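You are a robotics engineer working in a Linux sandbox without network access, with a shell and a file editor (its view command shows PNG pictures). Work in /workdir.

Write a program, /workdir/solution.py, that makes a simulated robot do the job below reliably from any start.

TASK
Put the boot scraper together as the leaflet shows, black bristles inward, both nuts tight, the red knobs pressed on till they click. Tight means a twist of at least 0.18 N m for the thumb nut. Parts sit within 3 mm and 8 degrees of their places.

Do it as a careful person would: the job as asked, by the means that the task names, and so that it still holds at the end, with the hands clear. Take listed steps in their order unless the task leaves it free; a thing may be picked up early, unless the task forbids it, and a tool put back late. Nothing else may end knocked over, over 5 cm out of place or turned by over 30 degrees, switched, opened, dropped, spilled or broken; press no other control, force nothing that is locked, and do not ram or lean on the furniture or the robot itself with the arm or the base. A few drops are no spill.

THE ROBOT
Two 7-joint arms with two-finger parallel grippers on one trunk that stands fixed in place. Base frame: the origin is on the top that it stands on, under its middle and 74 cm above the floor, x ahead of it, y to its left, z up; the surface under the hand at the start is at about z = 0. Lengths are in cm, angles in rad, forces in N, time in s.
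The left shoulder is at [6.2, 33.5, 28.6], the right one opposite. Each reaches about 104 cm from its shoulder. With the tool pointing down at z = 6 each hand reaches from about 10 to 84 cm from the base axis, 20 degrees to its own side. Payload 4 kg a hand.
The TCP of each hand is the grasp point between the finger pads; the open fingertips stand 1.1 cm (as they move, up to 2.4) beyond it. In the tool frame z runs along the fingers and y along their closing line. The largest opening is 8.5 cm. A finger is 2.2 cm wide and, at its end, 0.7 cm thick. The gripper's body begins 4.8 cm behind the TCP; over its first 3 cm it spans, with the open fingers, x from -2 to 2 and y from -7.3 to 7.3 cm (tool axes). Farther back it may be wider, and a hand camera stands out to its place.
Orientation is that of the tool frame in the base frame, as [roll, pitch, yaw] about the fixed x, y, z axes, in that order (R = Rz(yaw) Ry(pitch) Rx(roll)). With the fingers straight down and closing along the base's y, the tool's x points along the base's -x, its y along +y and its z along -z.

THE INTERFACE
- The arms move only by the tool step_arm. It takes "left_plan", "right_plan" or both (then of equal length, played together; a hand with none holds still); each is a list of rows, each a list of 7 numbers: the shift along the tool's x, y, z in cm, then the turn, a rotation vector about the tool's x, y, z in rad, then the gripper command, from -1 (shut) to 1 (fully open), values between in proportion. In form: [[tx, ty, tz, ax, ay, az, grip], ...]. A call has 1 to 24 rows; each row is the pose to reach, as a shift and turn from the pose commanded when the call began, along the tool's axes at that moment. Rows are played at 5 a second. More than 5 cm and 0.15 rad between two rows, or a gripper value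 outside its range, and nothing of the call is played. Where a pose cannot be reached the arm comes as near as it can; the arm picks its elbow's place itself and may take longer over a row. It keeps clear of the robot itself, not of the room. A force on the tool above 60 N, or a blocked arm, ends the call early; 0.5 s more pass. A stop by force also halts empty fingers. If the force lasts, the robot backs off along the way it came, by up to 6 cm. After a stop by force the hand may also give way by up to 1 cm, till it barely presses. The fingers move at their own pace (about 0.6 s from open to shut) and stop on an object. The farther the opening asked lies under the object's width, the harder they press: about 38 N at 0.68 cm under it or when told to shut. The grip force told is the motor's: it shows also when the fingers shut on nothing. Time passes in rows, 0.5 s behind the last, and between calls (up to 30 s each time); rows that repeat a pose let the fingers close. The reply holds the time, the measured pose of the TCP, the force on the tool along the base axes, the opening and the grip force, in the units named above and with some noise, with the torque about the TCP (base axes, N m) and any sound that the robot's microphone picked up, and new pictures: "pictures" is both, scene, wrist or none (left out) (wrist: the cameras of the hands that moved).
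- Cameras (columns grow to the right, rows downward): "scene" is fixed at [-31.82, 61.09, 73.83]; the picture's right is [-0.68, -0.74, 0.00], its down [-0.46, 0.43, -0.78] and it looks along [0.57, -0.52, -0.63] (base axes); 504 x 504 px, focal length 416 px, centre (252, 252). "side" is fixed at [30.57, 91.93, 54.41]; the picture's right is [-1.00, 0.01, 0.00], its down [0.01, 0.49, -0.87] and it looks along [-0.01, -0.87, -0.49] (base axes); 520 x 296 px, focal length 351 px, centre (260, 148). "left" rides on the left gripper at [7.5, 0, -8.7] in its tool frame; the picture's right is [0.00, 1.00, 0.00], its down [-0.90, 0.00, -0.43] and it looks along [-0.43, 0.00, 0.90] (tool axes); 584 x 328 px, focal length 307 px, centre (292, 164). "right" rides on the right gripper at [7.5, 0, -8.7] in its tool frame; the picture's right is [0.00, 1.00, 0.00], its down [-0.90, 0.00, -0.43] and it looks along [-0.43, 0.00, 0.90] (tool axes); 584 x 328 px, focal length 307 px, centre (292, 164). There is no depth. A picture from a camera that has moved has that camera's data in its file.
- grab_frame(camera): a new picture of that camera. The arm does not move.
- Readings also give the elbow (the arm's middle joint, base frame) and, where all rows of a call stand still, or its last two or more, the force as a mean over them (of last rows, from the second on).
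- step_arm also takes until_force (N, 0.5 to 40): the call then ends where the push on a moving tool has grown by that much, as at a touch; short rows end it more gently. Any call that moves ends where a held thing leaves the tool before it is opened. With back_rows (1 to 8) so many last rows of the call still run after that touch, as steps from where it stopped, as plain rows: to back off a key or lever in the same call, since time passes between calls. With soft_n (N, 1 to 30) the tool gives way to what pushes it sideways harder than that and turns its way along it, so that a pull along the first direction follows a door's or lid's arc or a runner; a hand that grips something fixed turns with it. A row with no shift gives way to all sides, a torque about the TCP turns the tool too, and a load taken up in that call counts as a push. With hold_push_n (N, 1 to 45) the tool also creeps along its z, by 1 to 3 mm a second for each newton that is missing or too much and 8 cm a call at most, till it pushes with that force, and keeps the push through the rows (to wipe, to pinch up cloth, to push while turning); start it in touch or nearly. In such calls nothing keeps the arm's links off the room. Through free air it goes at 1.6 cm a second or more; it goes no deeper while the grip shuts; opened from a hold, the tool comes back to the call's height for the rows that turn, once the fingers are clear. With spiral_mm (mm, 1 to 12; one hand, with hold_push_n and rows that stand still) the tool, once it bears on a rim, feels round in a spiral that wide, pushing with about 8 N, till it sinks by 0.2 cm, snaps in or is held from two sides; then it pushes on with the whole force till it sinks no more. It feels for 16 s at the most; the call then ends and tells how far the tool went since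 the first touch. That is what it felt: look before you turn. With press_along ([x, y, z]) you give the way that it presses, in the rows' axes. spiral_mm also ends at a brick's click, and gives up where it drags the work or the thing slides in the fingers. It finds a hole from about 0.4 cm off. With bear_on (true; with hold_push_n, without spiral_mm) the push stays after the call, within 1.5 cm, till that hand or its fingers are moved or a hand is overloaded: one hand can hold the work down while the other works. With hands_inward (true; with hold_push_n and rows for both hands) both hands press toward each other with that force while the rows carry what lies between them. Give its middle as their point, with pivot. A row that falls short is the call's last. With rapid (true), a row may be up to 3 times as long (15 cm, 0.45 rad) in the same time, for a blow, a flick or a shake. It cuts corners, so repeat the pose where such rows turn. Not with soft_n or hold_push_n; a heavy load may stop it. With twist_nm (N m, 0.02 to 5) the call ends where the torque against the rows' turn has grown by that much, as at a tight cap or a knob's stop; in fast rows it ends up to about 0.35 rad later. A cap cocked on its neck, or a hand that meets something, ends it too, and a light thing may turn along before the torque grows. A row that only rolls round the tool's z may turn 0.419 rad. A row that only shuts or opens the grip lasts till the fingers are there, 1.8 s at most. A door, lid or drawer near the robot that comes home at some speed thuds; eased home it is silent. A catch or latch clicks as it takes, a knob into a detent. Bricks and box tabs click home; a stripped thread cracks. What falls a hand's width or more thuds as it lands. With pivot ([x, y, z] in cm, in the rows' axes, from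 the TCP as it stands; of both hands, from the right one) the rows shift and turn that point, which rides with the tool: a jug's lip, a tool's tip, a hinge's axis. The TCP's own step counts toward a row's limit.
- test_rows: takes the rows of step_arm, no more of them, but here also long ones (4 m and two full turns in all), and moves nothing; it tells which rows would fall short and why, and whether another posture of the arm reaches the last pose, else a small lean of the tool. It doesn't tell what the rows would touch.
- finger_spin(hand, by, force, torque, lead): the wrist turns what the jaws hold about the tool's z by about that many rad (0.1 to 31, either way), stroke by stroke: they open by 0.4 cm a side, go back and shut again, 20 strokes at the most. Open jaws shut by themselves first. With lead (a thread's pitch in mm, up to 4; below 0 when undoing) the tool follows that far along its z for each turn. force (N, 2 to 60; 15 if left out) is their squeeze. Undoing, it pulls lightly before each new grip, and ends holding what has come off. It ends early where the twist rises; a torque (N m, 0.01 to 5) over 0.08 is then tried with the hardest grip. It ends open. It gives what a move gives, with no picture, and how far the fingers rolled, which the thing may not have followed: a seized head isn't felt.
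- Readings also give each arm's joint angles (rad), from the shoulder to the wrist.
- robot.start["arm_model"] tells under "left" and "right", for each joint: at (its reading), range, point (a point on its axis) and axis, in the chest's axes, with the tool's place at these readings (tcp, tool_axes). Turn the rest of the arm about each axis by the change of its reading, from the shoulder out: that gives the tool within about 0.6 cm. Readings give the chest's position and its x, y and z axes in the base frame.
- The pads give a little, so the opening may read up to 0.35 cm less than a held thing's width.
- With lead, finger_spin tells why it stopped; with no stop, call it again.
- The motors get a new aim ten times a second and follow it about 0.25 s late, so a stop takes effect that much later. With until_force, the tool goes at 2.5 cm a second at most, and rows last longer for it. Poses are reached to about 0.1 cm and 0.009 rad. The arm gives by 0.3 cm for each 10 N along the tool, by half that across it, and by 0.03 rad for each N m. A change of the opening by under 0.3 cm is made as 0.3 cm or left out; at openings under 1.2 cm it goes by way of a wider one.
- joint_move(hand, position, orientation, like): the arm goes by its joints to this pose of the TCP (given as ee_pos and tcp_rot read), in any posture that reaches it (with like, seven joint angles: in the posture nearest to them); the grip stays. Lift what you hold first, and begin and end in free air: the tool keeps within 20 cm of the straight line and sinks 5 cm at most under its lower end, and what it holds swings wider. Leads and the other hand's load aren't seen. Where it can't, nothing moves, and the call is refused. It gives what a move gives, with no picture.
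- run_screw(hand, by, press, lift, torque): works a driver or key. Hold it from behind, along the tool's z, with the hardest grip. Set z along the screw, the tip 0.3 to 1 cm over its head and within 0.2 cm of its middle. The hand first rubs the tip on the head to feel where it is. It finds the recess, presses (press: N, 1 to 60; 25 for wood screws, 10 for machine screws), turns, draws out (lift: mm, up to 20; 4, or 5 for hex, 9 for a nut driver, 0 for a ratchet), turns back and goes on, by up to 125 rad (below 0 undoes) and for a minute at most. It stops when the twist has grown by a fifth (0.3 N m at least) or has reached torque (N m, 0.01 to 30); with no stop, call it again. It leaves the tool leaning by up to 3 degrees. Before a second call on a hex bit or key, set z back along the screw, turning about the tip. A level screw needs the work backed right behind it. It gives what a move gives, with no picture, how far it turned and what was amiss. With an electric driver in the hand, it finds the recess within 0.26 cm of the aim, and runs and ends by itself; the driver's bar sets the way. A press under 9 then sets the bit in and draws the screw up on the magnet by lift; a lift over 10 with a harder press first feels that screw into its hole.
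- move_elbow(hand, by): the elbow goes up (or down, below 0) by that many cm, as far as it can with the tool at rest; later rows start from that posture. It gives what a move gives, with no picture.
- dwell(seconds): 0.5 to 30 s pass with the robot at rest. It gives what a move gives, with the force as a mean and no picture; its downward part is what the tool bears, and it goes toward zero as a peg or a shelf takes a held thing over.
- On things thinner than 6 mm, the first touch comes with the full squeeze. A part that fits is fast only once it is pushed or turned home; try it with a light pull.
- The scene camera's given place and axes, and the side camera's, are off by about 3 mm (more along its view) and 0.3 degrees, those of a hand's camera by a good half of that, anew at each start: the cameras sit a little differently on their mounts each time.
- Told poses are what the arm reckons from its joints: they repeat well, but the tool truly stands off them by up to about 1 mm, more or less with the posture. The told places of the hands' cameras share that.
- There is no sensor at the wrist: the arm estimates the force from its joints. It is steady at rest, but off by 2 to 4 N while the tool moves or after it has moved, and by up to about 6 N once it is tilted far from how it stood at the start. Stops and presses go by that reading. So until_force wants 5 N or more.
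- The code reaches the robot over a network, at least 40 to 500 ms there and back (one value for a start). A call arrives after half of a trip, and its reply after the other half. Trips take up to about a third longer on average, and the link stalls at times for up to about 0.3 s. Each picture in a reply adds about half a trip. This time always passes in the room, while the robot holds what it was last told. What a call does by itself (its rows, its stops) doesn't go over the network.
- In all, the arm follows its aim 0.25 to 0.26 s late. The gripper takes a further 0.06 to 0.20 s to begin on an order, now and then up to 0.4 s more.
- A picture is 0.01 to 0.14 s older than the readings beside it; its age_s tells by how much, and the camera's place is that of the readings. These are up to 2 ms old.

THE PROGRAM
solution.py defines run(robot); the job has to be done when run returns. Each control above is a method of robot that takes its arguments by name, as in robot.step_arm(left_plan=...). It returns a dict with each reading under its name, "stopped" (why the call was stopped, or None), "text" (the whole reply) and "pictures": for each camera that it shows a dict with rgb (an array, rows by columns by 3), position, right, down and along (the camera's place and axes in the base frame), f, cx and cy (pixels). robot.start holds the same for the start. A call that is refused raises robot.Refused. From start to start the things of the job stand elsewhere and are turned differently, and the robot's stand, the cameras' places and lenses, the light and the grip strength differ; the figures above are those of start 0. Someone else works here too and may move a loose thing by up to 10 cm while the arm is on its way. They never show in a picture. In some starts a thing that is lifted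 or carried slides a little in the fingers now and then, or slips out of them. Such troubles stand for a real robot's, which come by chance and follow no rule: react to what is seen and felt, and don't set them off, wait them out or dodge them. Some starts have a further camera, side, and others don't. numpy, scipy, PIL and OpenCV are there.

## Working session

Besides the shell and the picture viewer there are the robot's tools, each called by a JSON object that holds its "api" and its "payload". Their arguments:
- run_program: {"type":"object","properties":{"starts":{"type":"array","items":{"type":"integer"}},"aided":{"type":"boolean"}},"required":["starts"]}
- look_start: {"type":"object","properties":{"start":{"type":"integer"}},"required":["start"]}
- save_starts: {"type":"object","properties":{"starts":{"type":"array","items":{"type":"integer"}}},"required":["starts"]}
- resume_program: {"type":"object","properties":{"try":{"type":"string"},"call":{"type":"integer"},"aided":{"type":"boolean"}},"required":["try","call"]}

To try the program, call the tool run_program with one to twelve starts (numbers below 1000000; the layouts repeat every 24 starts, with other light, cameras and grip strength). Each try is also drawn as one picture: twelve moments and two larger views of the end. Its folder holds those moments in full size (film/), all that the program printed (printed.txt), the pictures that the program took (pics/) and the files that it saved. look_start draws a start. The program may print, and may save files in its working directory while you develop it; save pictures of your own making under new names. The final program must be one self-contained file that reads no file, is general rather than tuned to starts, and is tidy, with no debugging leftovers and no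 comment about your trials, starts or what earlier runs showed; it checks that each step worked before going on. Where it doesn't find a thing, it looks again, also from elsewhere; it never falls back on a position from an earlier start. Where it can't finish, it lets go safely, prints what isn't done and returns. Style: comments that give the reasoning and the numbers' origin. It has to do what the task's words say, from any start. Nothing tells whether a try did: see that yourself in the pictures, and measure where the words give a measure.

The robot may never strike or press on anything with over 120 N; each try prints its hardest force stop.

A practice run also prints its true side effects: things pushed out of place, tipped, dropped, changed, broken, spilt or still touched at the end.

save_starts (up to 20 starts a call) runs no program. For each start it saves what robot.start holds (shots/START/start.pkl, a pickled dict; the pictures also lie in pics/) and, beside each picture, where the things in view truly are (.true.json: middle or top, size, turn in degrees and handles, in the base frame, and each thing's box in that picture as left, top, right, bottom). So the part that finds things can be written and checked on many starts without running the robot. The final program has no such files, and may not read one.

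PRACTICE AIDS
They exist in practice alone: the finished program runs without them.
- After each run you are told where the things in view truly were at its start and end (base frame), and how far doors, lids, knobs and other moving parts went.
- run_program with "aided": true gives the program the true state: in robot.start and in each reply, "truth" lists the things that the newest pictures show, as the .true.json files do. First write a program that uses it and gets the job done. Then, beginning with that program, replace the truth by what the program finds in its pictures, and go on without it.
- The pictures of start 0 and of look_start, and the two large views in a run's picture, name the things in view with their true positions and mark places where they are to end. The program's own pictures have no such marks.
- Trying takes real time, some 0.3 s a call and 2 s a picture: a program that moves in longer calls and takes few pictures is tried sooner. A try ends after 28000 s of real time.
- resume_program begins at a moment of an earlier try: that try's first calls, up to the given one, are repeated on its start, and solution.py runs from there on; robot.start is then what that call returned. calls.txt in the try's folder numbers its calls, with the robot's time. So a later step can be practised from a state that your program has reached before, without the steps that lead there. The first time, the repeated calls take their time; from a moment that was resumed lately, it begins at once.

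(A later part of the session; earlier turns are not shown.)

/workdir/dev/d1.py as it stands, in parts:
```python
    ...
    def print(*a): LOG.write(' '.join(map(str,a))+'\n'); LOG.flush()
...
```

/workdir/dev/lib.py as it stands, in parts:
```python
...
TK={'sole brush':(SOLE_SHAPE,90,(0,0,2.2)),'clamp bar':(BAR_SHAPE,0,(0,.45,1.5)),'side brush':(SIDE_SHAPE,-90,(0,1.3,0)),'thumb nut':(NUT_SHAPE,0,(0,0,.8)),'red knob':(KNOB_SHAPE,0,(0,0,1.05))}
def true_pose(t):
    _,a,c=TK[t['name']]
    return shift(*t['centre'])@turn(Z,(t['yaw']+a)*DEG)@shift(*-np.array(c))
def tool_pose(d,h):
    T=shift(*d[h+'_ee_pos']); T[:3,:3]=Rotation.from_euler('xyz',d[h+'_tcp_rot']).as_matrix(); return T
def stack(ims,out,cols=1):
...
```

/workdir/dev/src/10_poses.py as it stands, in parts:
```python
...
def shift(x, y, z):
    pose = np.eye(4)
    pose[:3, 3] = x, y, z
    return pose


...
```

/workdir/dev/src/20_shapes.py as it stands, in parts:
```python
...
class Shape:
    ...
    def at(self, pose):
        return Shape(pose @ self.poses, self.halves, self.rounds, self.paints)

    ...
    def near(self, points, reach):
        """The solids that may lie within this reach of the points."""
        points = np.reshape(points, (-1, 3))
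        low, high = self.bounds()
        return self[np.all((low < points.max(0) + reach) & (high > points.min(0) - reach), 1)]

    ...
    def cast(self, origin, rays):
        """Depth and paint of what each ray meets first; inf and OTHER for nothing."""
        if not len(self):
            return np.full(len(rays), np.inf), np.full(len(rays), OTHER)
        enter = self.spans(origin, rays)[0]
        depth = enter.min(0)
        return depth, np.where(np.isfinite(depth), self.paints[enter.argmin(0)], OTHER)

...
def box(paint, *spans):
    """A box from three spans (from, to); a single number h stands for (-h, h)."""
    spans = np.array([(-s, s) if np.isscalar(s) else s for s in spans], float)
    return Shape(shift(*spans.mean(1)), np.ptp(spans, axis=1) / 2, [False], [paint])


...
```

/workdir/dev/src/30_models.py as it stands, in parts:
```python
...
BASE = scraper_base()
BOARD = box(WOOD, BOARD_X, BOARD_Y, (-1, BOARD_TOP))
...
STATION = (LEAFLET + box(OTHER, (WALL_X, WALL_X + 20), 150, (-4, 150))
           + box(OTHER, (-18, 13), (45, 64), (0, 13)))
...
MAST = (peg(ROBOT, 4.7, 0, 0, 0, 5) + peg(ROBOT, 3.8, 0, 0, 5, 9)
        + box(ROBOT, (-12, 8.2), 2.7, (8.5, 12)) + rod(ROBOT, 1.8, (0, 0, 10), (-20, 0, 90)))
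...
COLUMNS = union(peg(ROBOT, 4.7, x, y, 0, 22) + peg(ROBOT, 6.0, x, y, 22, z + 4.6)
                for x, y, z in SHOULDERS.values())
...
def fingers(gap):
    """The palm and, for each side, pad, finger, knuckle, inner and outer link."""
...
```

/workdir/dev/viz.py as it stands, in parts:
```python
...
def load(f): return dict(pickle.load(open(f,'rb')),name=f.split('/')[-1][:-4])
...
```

{"api": "run_program", "payload": {"starts": [1,5,6,7,14,18,22,23], "aided": true}}

```text
start 1: the program ran to its end; ended at 69 s after 37 calls; force stops 0; side effects: none; picture: runs/012_start1/film.png
truly, at the start (base frame, cm): sole brush middle [56.7, 12.8, 3.4], turned -108.0 degrees; sole brush middle [81.5, 12.3, 3.4], turned 51.0 degrees; sole brush middle [70.7, 4.3, 3.4], turned 3.0 degrees; clamp bar middle [78.0, -10.0, 3.5], turned 180.0 degrees; clamp bar middle [78.0, -15.5, 3.5], turned 0.0 degrees; side brush middle [23.0, -0.9, 2.9], turned -178.0 degrees; side brush middle [13.5, -0.2, 2.9], turned 90.0 degrees; side brush middle [13.1, -22.3, 2.4], turned 88.0 degrees; side brush middle [11.3, -11.1, 2.9], turned -79.0 degrees; thumb nut middle [31.2, 7.8, 2.1], turned 166.0 degrees; red knob middle [19.9, 9.2, 2.3], turned -7.0 degrees; thumb nut middle [12.9, 12.1, 2.0], turned -171.0 degrees; red knob middle [9.4, 16.7, 1.1], turned -131.0 degrees; boot scraper base middle [51.0, -4.0, 8.3], turned 180.0 degrees; boot scraper board middle [51.0, -4.0, 1.0], turned 180.0 degrees; boot scraper leaflet middle [51.0, -31.3, 13.3], turned 180.0 degrees
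truly, at the end (base frame, cm): sole brush middle [56.7, 12.8, 3.4], turned -108.0 degrees; sole brush middle [81.5, 12.3, 3.4], turned 51.0 degrees; sole brush middle [70.7, 4.3, 3.4], turned 3.0 degrees; clamp bar middle [78.0, -10.0, 3.5], turned 180.0 degrees; clamp bar middle [78.0, -15.5, 3.5], turned 0.0 degrees; side brush middle [23.0, -0.9, 2.9], turned -178.0 degrees; side brush middle [13.5, -0.2, 2.9], turned 90.0 degrees; side brush middle [13.1, -22.3, 2.4], turned 88.0 degrees; side brush middle [11.3, -11.1, 2.9], turned -79.0 degrees; thumb nut middle [31.2, 7.8, 2.1], turned 166.0 degrees; red knob middle [19.9, 9.2, 2.3], turned -7.0 degrees; thumb nut middle [12.9, 12.1, 2.0], turned -171.0 degrees; red knob middle [9.4, 16.7, 1.1], turned -131.0 degrees; boot scraper base middle [51.0, -4.0, 8.3], turned 180.0 degrees; boot scraper board middle [51.0, -4.0, 1.0], turned 180.0 degrees; boot scraper leaflet middle [51.0, -31.3, 13.3], turned 180.0 degrees

start 5: the program ran to its end; ended at 90 s after 41 calls; force stops 0; side effects: none; picture: runs/012_start5/film.png
truly, at the start (base frame, cm): sole brush middle [18.0, 3.2, 3.4], turned 168.0 degrees; sole brush middle [27.0, 29.0, 3.4], turned -90.0 degrees; sole brush middle [27.0, 36.0, 3.4], turned -90.0 degrees; clamp bar middle [39.9, 28.0, 3.5], turned -90.0 degrees; clamp bar middle [45.5, 28.0, 3.5], turned 90.0 degrees; side brush middle [33.4, -22.4, 2.9], turned 176.0 degrees; side brush middle [35.5, -38.3, 2.9], turned -178.0 degrees; side brush middle [45.9, -30.1, 2.9], turned -147.0 degrees; side brush middle [47.9, -41.4, 2.9], turned 79.0 degrees; thumb nut middle [14.9, -18.5, 0.8], turned -46.0 degrees; red knob middle [12.3, -38.0, 1.1], turned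 -101.0 degrees; thumb nut middle [20.9, -22.5, 2.0], turned 84.0 degrees; red knob middle [14.6, -28.5, 1.3], turned -80.0 degrees; boot scraper leaflet middle [61.3, 1.0, 13.3], turned -90.0 degrees; boot scraper base middle [34.0, 1.0, 8.3], turned -90.0 degrees; boot scraper board middle [34.0, 1.0, 1.0], turned -90.0 degrees
truly, at the end (base frame, cm): sole brush middle [18.0, 3.2, 3.4], turned 168.0 degrees; sole brush middle [27.0, 29.0, 3.4], turned -90.0 degrees; sole brush middle [27.0, 36.0, 3.4], turned -90.0 degrees; clamp bar middle [39.9, 28.0, 3.5], turned -90.0 degrees; clamp bar middle [45.5, 28.0, 3.5], turned 90.0 degrees; side brush middle [33.4, -22.4, 2.9], turned 176.0 degrees; side brush middle [35.5, -38.3, 2.9], turned -178.0 degrees; side brush middle [45.9, -30.1, 2.9], turned -147.0 degrees; side brush middle [47.9, -41.4, 2.9], turned 79.0 degrees; thumb nut middle [14.9, -18.5, 0.8], turned -46.0 degrees; red knob middle [12.3, -38.0, 1.1], turned -101.0 degrees; thumb nut middle [20.9, -22.5, 2.0], turned 84.0 degrees; red knob middle [14.6, -28.5, 1.3], turned -80.0 degrees; boot scraper base middle [34.0, 1.0, 8.3], turned -90.0 degrees; boot scraper board middle [34.0, 1.0, 1.0], turned -90.0 degrees; boot scraper leaflet middle [61.3, 1.0, 13.3], turned -90.0 degrees

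start 6: the program ran to its end; ended at 88 s after 40 calls; force stops 0; side effects: none; picture: runs/012_start6/film.png
truly, at the start (base frame, cm): sole brush middle [13.6, 14.9, 3.0], turned -84.0 degrees; sole brush middle [27.0, 39.0, 3.4], turned -90.0 degrees; sole brush middle [27.0, 46.0, 3.4], turned -90.0 degrees; clamp bar middle [39.9, 38.0, 3.5], turned -90.0 degrees; clamp bar middle [45.5, 38.0, 3.5], turned 90.0 degrees; side brush middle [30.2, -12.5, 2.9], turned -180.0 degrees; side brush middle [35.2, -32.2, 2.9], turned 153.0 degrees; side brush middle [52.2, -20.8, 2.7], turned -43.0 degrees; side brush middle [47.7, -33.9, 2.7], turned -58.0 degrees; thumb nut middle [21.5, -10.0, 2.3], turned -90.0 degrees; red knob middle [15.8, -23.0, 1.6], turned -42.0 degrees; thumb nut middle [15.1, -31.3, 0.8], turned -56.0 degrees; red knob middle [23.2, -22.8, 2.3], turned 26.0 degrees; boot scraper leaflet middle [61.3, 11.0, 13.3], turned -90.0 degrees; boot scraper base middle [34.0, 11.0, 8.3], turned -90.0 degrees; boot scraper board middle [34.0, 11.0, 1.0], turned -90.0 degrees
truly, at the end (base frame, cm): sole brush middle [13.6, 14.9, 3.0], turned -84.0 degrees; sole brush middle [27.0, 39.0, 3.4], turned -90.0 degrees; sole brush middle [27.0, 46.0, 3.4], turned -90.0 degrees; clamp bar middle [39.9, 38.0, 3.5], turned -90.0 degrees; clamp bar middle [45.5, 38.0, 3.5], turned 90.0 degrees; side brush middle [30.2, -12.5, 2.9], turned -180.0 degrees; side brush middle [35.2, -32.2, 2.9], turned 153.0 degrees; side brush middle [52.2, -20.8, 2.7], turned -43.0 degrees; side brush middle [47.7, -33.9, 2.7], turned -58.0 degrees; thumb nut middle [21.5, -10.0, 2.3], turned -90.0 degrees; red knob middle [15.8, -23.0, 1.6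], turned -42.0 degrees; thumb nut middle [15.1, -31.3, 0.8], turned -56.0 degrees; red knob middle [23.2, -22.8, 2.3], turned 26.0 degrees; boot scraper base middle [34.0, 11.0, 8.3], turned -90.0 degrees; boot scraper board middle [34.0, 11.0, 1.0], turned -90.0 degrees

start 7: the program ran to its end; ended at 84 s after 41 calls; force stops 0; side effects: none; picture: runs/012_start7/film.png
truly, at the start (base frame, cm): sole brush middle [15.6, -19.6, 3.1], turned 167.0 degrees; sole brush middle [29.4, 6.1, 3.4], turned 88.0 degrees; sole brush middle [27.4, 0.2, 3.4], turned 86.0 degrees; clamp bar middle [40.0, 8.0, 3.5], turned -90.0 degrees; clamp bar middle [45.5, 8.0, 3.5], turned 90.0 degrees; side brush middle [39.1, -41.3, 2.9], turned 72.0 degrees; side brush middle [33.9, -58.0, 2.9], turned -13.0 degrees; side brush middle [48.4, -52.3, 2.9], turned -177.0 degrees; side brush middle [41.7, -56.5, 2.9], turned 180.0 degrees; thumb nut middle [14.8, -35.7, 0.8], turned -124.0 degrees; red knob middle [23.6, -58.3, 2.3], turned 159.0 degrees; thumb nut middle [18.1, -61.7, 2.0], turned -141.0 degrees; red knob middle [13.0, -60.4, 1.1], turned 130.0 degrees; boot scraper leaflet middle [61.3, -19.0, 13.3], turned -90.0 degrees; boot scraper base middle [34.0, -19.0, 8.3], turned -90.0 degrees; boot scraper board middle [34.0, -19.0, 1.0], turned -90.0 degrees
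truly, at the end (base frame, cm): sole brush middle [15.6, -19.6, 3.1], turned 167.0 degrees; sole brush middle [29.4, 6.1, 3.4], turned 88.0 degrees; sole brush middle [27.4, 0.2, 3.4], turned 86.0 degrees; clamp bar middle [40.0, 8.0, 3.5], turned -90.0 degrees; clamp bar middle [45.5, 8.0, 3.5], turned 90.0 degrees; side brush middle [39.1, -41.3, 2.9], turned 72.0 degrees; side brush middle [33.9, -58.0, 2.9], turned -13.0 degrees; side brush middle [48.4, -52.3, 2.9], turned -177.0 degrees; side brush middle [41.7, -56.5, 2.9], turned 180.0 degrees; thumb nut middle [14.8, -35.7, 0.8], turned -124.0 degrees; red knob middle [23.6, -58.3, 2.3], turned 159.0 degrees; thumb nut middle [18.1, -61.7, 2.0], turned -141.0 degrees; red knob middle [13.0, -60.4, 1.1], turned 130.0 degrees; boot scraper base middle [34.0, -19.0, 8.3], turned -90.0 degrees; boot scraper board middle [34.0, -19.0, 1.0], turned -90.0 degrees; slipper stand board middle [17.0, -17.0, -20.0], turned -90.0 degrees

start 14: the program ran to its end; ended at 90 s after 42 calls; force stops 0; side effects: none; picture: runs/012_start14/film.png
truly, at the start (base frame, cm): sole brush middle [13.7, 13.0, 2.9], turned 33.0 degrees; sole brush middle [26.5, 30.9, 3.4], turned 88.0 degrees; sole brush middle [27.0, 36.0, 3.4], turned -90.0 degrees; clamp bar middle [39.9, 28.0, 3.5], turned -90.0 degrees; clamp bar middle [45.5, 28.0, 3.5], turned 90.0 degrees; side brush middle [31.5, -25.7, 2.9], turned -104.0 degrees; side brush middle [33.5, -39.5, 2.9], turned -99.0 degrees; side brush middle [51.5, -30.1, 2.8], turned -86.0 degrees; side brush middle [46.4, -44.2, 2.7], turned -38.0 degrees; thumb nut middle [30.0, -17.8, 2.0], turned -176.0 degrees; red knob middle [17.9, -39.5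, 2.3], turned -34.0 degrees; thumb nut middle [14.9, -34.5, 0.8], turned -100.0 degrees; red knob middle [12.1, -22.4, 1.1], turned -150.0 degrees; boot scraper leaflet middle [61.3, 1.0, 13.3], turned -90.0 degrees; boot scraper base middle [34.0, 1.0, 8.3], turned -90.0 degrees; boot scraper board middle [34.0, 1.0, 1.0], turned -90.0 degrees
truly, at the end (base frame, cm): sole brush middle [13.7, 13.0, 2.9], turned 33.0 degrees; sole brush middle [26.5, 30.9, 3.4], turned 88.0 degrees; sole brush middle [27.0, 36.0, 3.4], turned -90.0 degrees; clamp bar middle [39.9, 28.0, 3.5], turned -90.0 degrees; clamp bar middle [45.5, 28.0, 3.5], turned 90.0 degrees; side brush middle [31.5, -25.7, 2.9], turned -104.0 degrees; side brush middle [33.5, -39.5, 2.9], turned -99.0 degrees; side brush middle [51.5, -30.1, 2.8], turned -86.0 degrees; side brush middle [46.4, -44.2, 2.7], turned -38.0 degrees; thumb nut middle [30.0, -17.8, 2.0], turned -176.0 degrees; red knob middle [17.9, -39.5, 2.3], turned -34.0 degrees; thumb nut middle [14.9, -34.5, 0.8], turned -100.0 degrees; red knob middle [12.1, -22.4, 1.1], turned -150.0 degrees; boot scraper base middle [34.0, 1.0, 8.3], turned -90.0 degrees; boot scraper board middle [34.0, 1.0, 1.0], turned -90.0 degrees

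start 18: the program ran to its end; ended at 76 s after 40 calls; force stops 0; side effects: none; picture: runs/012_start18/film.png
truly, at the start (base frame, cm): sole brush middle [22.0, 37.0, 3.4], turned -90.0 degrees; sole brush middle [15.4, 43.2, 3.4], turned 81.0 degrees; sole brush middle [17.0, 51.6, 3.4], turned -108.0 degrees; clamp bar middle [35.0, 43.0, 3.5], turned -90.0 degrees; clamp bar middle [40.5, 43.0, 3.5], turned 90.0 degrees; side brush middle [28.2, -15.2, 2.9], turned -18.0 degrees; side brush middle [26.5, -29.4, 2.6], turned -122.0 degrees; side brush middle [36.7, -7.5, 2.9], turned -180.0 degrees; side brush middle [45.5, -22.4, 2.9], turned -152.0 degrees; thumb nut middle [20.8, -14.7, 2.0], turned 74.0 degrees; red knob middle [12.7, -18.0, 2.3], turned -150.0 degrees; thumb nut middle [11.0, -6.6, 1.2], turned 90.0 degrees; red knob middle [14.4, -11.8, 2.3], turned -112.0 degrees; boot scraper leaflet middle [56.3, 16.0, 13.3], turned -90.0 degrees; boot scraper base middle [29.0, 16.0, 8.3], turned -90.0 degrees; boot scraper board middle [29.0, 16.0, 1.0], turned -90.0 degrees
truly, at the end (base frame, cm): sole brush middle [22.0, 37.0, 3.4], turned -90.0 degrees; sole brush middle [15.4, 43.2, 3.4], turned 81.0 degrees; sole brush middle [17.0, 51.6, 3.4], turned -108.0 degrees; clamp bar middle [35.0, 43.0, 3.5], turned -90.0 degrees; clamp bar middle [40.5, 43.0, 3.5], turned 90.0 degrees; side brush middle [28.2, -15.2, 2.9], turned -18.0 degrees; side brush middle [26.5, -29.4, 2.6], turned -122.0 degrees; side brush middle [36.7, -7.5, 2.9], turned -180.0 degrees; side brush middle [45.5, -22.4, 2.9], turned -152.0 degrees; thumb nut middle [20.8, -14.7, 2.0], turned 74.0 degrees; red knob middle [12.7, -18.0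, 2.3], turned -150.0 degrees; thumb nut middle [11.0, -6.6, 1.2], turned 90.0 degrees; red knob middle [14.4, -11.8, 2.3], turned -112.0 degrees; blue football shirt middle [26.6, 70.0, 4.2], its own corners (two of the hem, then the upper outer ends) [[20.2, 70.7, 0.6], [28.1, 72.4, 0.5], [29.4, 62.6, 3.0], [21.1, 75.1, 0.5]], the middle of its top edge [35.9, 64.0, 0.6], 15% lying open; small laundry basket middle [26.5, 69.5, 4.3], turned -90.0 degrees; boot scraper base middle [29.0, 16.0, 8.3], turned -90.0 degrees

start 22: the program ran to its end; ended at 87 s after 42 calls; force stops 0; side effects: none; picture: runs/012_start22/film.png
truly, at the start (base frame, cm): sole brush middle [13.6, 6.3, 3.0], turned 111.0 degrees; sole brush middle [18.7, 23.0, 3.4], turned 102.0 degrees; sole brush middle [23.4, 35.2, 3.4], turned 5.0 degrees; clamp bar middle [40.0, 28.0, 3.5], turned -90.0 degrees; clamp bar middle [45.5, 28.0, 3.5], turned 90.0 degrees; side brush middle [30.2, -22.5, 2.9], turned -180.0 degrees; side brush middle [30.2, -36.5, 2.9], turned -180.0 degrees; side brush middle [42.8, -32.4, 2.9], turned -74.0 degrees; side brush middle [46.7, -44.5, 2.6], turned -136.0 degrees; thumb nut middle [12.2, -19.9, 0.8], turned 166.0 degrees; red knob middle [21.5, -32.0, 2.3], turned -90.0 degrees; thumb nut middle [15.4, -37.9, 1.3], turned -96.0 degrees; red knob middle [15.4, -29.8, 1.3], turned 91.0 degrees; boot scraper leaflet middle [61.3, 1.0, 13.3], turned -90.0 degrees; boot scraper base middle [34.0, 1.0, 8.3], turned -90.0 degrees; boot scraper board middle [34.0, 1.0, 1.0], turned -90.0 degrees
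truly, at the end (base frame, cm): sole brush middle [13.6, 6.3, 3.0], turned 111.0 degrees; sole brush middle [18.7, 23.0, 3.4], turned 102.0 degrees; sole brush middle [23.4, 35.2, 3.4], turned 5.0 degrees; clamp bar middle [40.0, 28.0, 3.5], turned -90.0 degrees; clamp bar middle [45.5, 28.0, 3.5], turned 90.0 degrees; side brush middle [30.2, -22.5, 2.9], turned -180.0 degrees; side brush middle [30.2, -36.5, 2.9], turned -180.0 degrees; side brush middle [42.8, -32.4, 2.9], turned -74.0 degrees; side brush middle [46.7, -44.5, 2.6], turned -136.0 degrees; thumb nut middle [12.2, -19.9, 0.8], turned 166.0 degrees; red knob middle [21.5, -32.0, 2.3], turned -90.0 degrees; thumb nut middle [15.4, -37.9, 1.3], turned -96.0 degrees; red knob middle [15.4, -29.8, 1.3], turned 91.0 degrees; boot scraper base middle [34.0, 1.0, 8.3], turned -90.0 degrees; boot scraper board middle [34.0, 1.0, 1.0], turned -90.0 degrees

start 23: the program ran to its end; ended at 87 s after 40 calls; force stops 0; side effects: none; picture: runs/012_start23/film.png
truly, at the start (base frame, cm): sole brush middle [29.4, 35.6, 3.4], turned 103.0 degrees; sole brush middle [13.5, 34.5, 1.6], turned 8.0 degrees; sole brush middle [27.0, 46.0, 3.4], turned -90.0 degrees; clamp bar middle [40.0, 38.0, 3.5], turned -90.0 degrees; clamp bar middle [45.5, 38.0, 3.5], turned 90.0 degrees; side brush middle [30.4, -11.2, 2.9], turned -38.0 degrees; side brush middle [31.4, -26.7, 2.9], turned 45.0 degrees; side brush middle [49.2, -15.6, 2.9], turned 91.0 degrees; side brush middle [43.9, -32.2, 2.9], turned 38.0 degrees; thumb nut middle [21.5, -10.0, 2.3], turned -90.0 degrees; red knob middle [15.6, -29.5, 1.6], turned -132.0 degrees; thumb nut middle [17.4, -14.2, 2.0], turned 169.0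 degrees; red knob middle [13.4, -20.4, 1.1], turned -168.0 degrees; boot scraper leaflet middle [61.3, 11.0, 13.3], turned -90.0 degrees; boot scraper base middle [34.0, 11.0, 8.3], turned -90.0 degrees; boot scraper board middle [34.0, 11.0, 1.0], turned -90.0 degrees
truly, at the end (base frame, cm): sole brush middle [29.4, 35.6, 3.4], turned 103.0 degrees; sole brush middle [13.5, 34.5, 1.6], turned 8.0 degrees; sole brush middle [27.0, 46.0, 3.4], turned -90.0 degrees; clamp bar middle [40.0, 38.0, 3.5], turned -90.0 degrees; clamp bar middle [45.5, 38.0, 3.5], turned 90.0 degrees; side brush middle [30.4, -11.2, 2.9], turned -38.0 degrees; side brush middle [31.4, -26.7, 2.9], turned 45.0 degrees; side brush middle [49.2, -15.6, 2.9], turned 91.0 degrees; side brush middle [43.9, -32.2, 2.9], turned 38.0 degrees; thumb nut middle [21.5, -10.0, 2.3], turned -90.0 degrees; red knob middle [15.6, -29.5, 1.6], turned -132.0 degrees; thumb nut middle [17.4, -14.2, 2.0], turned 169.0 degrees; red knob middle [13.4, -20.4, 1.1], turned -168.0 degrees; blue football shirt middle [31.6, 65.0, 4.2], its own corners (two of the hem, then the upper outer ends) [[25.2, 65.7, 0.6], [33.1, 67.4, 0.5], [34.4, 57.6, 3.0], [26.1, 70.1, 0.5]], the middle of its top edge [40.9, 59.0, 0.6], 15% lying open; small laundry basket middle [31.5, 64.5, 4.3], turned -90.0 degrees; boot scraper base middle [34.0, 11.0, 8.3], turned -90.0 degrees
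```

```bash
cd /workdir; grep -i "setback\|refus" runs/012*/log.txt | cut -c1-250
```

```text
runs/012_start14/log.txt:  setback no clear way for the right arm
```

```bash
cd /workdir
cat > tmp/col.py <<'E'
import sys,time; sys.path.insert(0,'/workdir/dev')
from lib import *
import os
out=[]
for f in sorted(glob.glob('/workdir/runs/012_*/*.pkl')+glob.glob('/workdir/runs/011_start[02]/*.pkl')):
    P=pickle.load(open(f,'rb')); B=P['B']; r=P['read']
    W=(box(TABLE,(-28,30),50,(-1,0))+BOARD+BASE+STATION).at(B)+MAST+COLUMNS+fingers(8.5).at(tool_pose(r,P['side']))
    for t in P['all']:
        sh=TK[t['name']][0].at(true_pose(t))
        if t['tilt']>2: sh=box(OTHER,*([2.5]*3 if len(sh)<3 or 'nut' in t['name'] else [8,8,4])).at(shift(*t['centre']))
        elif 'brush' in t['name']: sh.paints=np.where(sh.paints==WOOD,11 if 'sole' in t['name'] else 12,sh.paints)
        W=W+sh
    u,v=np.meshgrid(np.arange(1,584,2)+.5,np.arange(1,328,2)+.5)
    rays=(P['along']+((u-P['cx'])/P['f'])[...,None]*P['right']+((v-P['cy'])/P['f'])[...,None]*P['down']).reshape(-1,3)
    W=W.near(np.r_[P['position'][None],np.clip(P['position']+rays[::97]*(P['position'][2]/np.maximum(-rays[::97,2],.3))[:,None],-100,100)],2)
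    lab=np.concatenate([W.cast(P['position'],rays[i:i+8000])[1] for i in range(0,len(rays),8000)]).reshape(u.shape).astype(np.uint8)
    ok=cv2.erode(lab,np.ones((3,3)))==cv2.dilate(lab,np.ones((3,3)))
    im=cv2.GaussianBlur(P['rgb'],(0,0),0.8)[1::2,1::2]
    out.append((f,P['side'],{k:im[ok&(lab==k)][np.random.permutation((ok&(lab==k)).sum())[:1500]] for k in range(1,13)}))
pickle.dump(out,open('/workdir/tmp/col.pkl','wb'))
E
time python3 tmp/col.py; cat > tmp/col2.py <<'E'
import pickle,numpy as np,matplotlib
matplotlib.use('Agg'); import matplotlib.pyplot as plt
E
python3 tmp/col2.py; python3 - <<'E'
import pickle,numpy as np
np.set_printoptions(precision=2,suppress=True,linewidth=200)
D=pickle.load(open('/workdir/tmp/col.pkl','rb'))
N='- table wood green red brass steel black brown hole robot solewood sidewood'.split()
def ft(x):
    l=np.log(x.astype(float)+10); return np.c_[l[:,0]-l[:,1],l[:,1]-l[:,2],l.mean(1)]
for k in range(1,13):
    M=np.array([np.median(ft(d[k]),0) for f,s,d in D if len(d[k])>30])
    if len(M): print('%-9s'%N[k],len(M),'per-picture medians p2',np.percentile(M,2,0),'p50',np.percentile(M,50,0),'p98',np.percentile(M,98,0))
E
```

```text
table     169 per-picture medians p2 [-0.04 -0.04  4.67] p50 [0.01 0.   5.01] p98 [0.09 0.06 5.18]
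wood      170 per-picture medians p2 [0.12 0.23 4.79] p50 [0.17 0.3  5.05] p98 [0.25 0.36 5.27]
green     131 per-picture medians p2 [-0.41  0.09  4.05] p50 [-0.27  0.23  4.48] p98 [-0.1   0.36  4.82]
red       85 per-picture medians p2 [0.86 0.06 3.99] p50 [0.95 0.15 4.54] p98 [1.07 0.32 4.84]
brass     79 per-picture medians p2 [0.01 0.34 4.06] p50 [0.25 0.96 4.47] p98 [0.35 1.13 5.36]
steel     65 per-picture medians p2 [-0.07 -0.06  4.56] p50 [0.02 0.   5.12] p98 [0.14 0.19 5.57]
black     103 per-picture medians p2 [ 0.   -0.02  3.01] p50 [0.06 0.05 3.67] p98 [0.19 0.27 4.16]
brown     74 per-picture medians p2 [0.28 0.24 3.26] p50 [0.44 0.36 3.51] p98 [0.56 0.48 3.78]
hole      35 per-picture medians p2 [0.2  0.38 3.24] p50 [0.3  0.51 3.68] p98 [0.42 0.61 4.11]
robot     170 per-picture medians p2 [-0.   -0.01  3.49] p50 [0.06 0.08 3.8 ] p98 [0.14 0.18 4.88]
solewood  78 per-picture medians p2 [0.17 0.26 3.92] p50 [0.28 0.44 4.41] p98 [0.38 0.55 4.94]
sidewood  99 per-picture medians p2 [0.17 0.27 4.19] p50 [0.24 0.4  4.89] p98 [0.33 0.55 5.2 ]
real	1m3.620s
user	0m55.429s
sys	0m5.529s
Traceback (most recent call last):
  File "/workdir/tmp/col2.py", line 1, in <module>
    import pickle,numpy as np,matplotlib
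ModuleNotFoundError: No module named 'matplotlib'
```

```bash
cd /workdir; cat > tmp/col2.py <<'E'
import pickle,numpy as np,cv2
from PIL import Image
np.set_printoptions(precision=2,suppress=True,linewidth=200)
D=pickle.load(open('/workdir/tmp/col.pkl','rb'))
N='- table wood green red brass steel black brown hole robot solewood sidewood'.split()
def ft(x):
    l=np.log(x.astype(float)+10); return np.c_[l[:,0]-l[:,1],l[:,1]-l[:,2],l.mean(1)]
REF={1:np.array([.01,0,5.01]),2:np.array([.17,.3,5.05])}
A={k:[] for k in range(1,13)}
for f,s,d in D:
    r=np.concatenate([ft(d[k])-REF[k] for k in REF]); o=np.median(r,0)
    for k in A: A[k].append((ft(d[k])-o)[:500])
A={k:np.concatenate(v) for k,v in A.items()}; pickle.dump(A,open('/workdir/tmp/colA.pkl','wb'))
tiles=[]
for k,a in A.items():
    row=[]
    for (i,j,ri,rj) in((0,1,(-.7,1.5),(-.4,1.8)),(1,2,(-.4,1.8),(2.3,6)),(0,2,(-.7,1.5),(2.3,6))):
        H=np.histogram2d(a[:,j],a[:,i],110,[rj,ri])[0][::-1]; H=np.log1p(H/len(a)*20000); im=cv2.applyColorMap((255*np.clip(H/7,0,1)).astype(np.uint8),cv2.COLORMAP_INFERNO)[...,::-1]
        im=cv2.resize(im,(220,220),interpolation=cv2.INTER_NEAREST).copy()
        for g in np.arange(-1,7,.5):
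            x=int((g-ri[0])/(ri[1]-ri[0])*220); y=int(220-(g-rj[0])/(rj[1]-rj[0])*220)
            if 0<=x<220: im[:,x]=np.maximum(im[:,x],60); cv2.putText(im,'%g'%g,(x,215),0,.3,(0,255,255))
            if 0<=y<220: im[y]=np.maximum(im[y],60); cv2.putText(im,'%g'%g,(0,y),0,.3,(0,255,255))
        cv2.putText(im,N[k]+' '+'uvw'[i]+'uvw'[j],(60,12),0,.45,(255,255,255)); row.append(im)
    tiles.append(np.hstack(row))
Image.fromarray(np.vstack([np.hstack(tiles[i:i+2]) for i in range(0,12,2)])).save('/workdir/tmp/a.png')
E
python3 tmp/col2.py; cat > tmp/crops.py <<'E'
import sys; sys.path.insert(0,'/workdir/dev')
from lib import *
ims=[]
for f in sorted(glob.glob('/workdir/runs/012_*/*_nut.pkl')+glob.glob('/workdir/runs/012_*/*_knob.pkl')):
    P=pickle.load(open(f,'rb')); I=Image.fromarray(P['rgb']).crop((252,92,332,172)).resize((160,160),Image.BICUBIC); ImageDraw.Draw(I).text((2,2),f.split('start')[1][:-4],fill=(0,255,255)); ims.append(I)
stack(ims,'/workdir/tmp/b.png',9)
E
python3 tmp/crops.py
```

```text
(no output)
```

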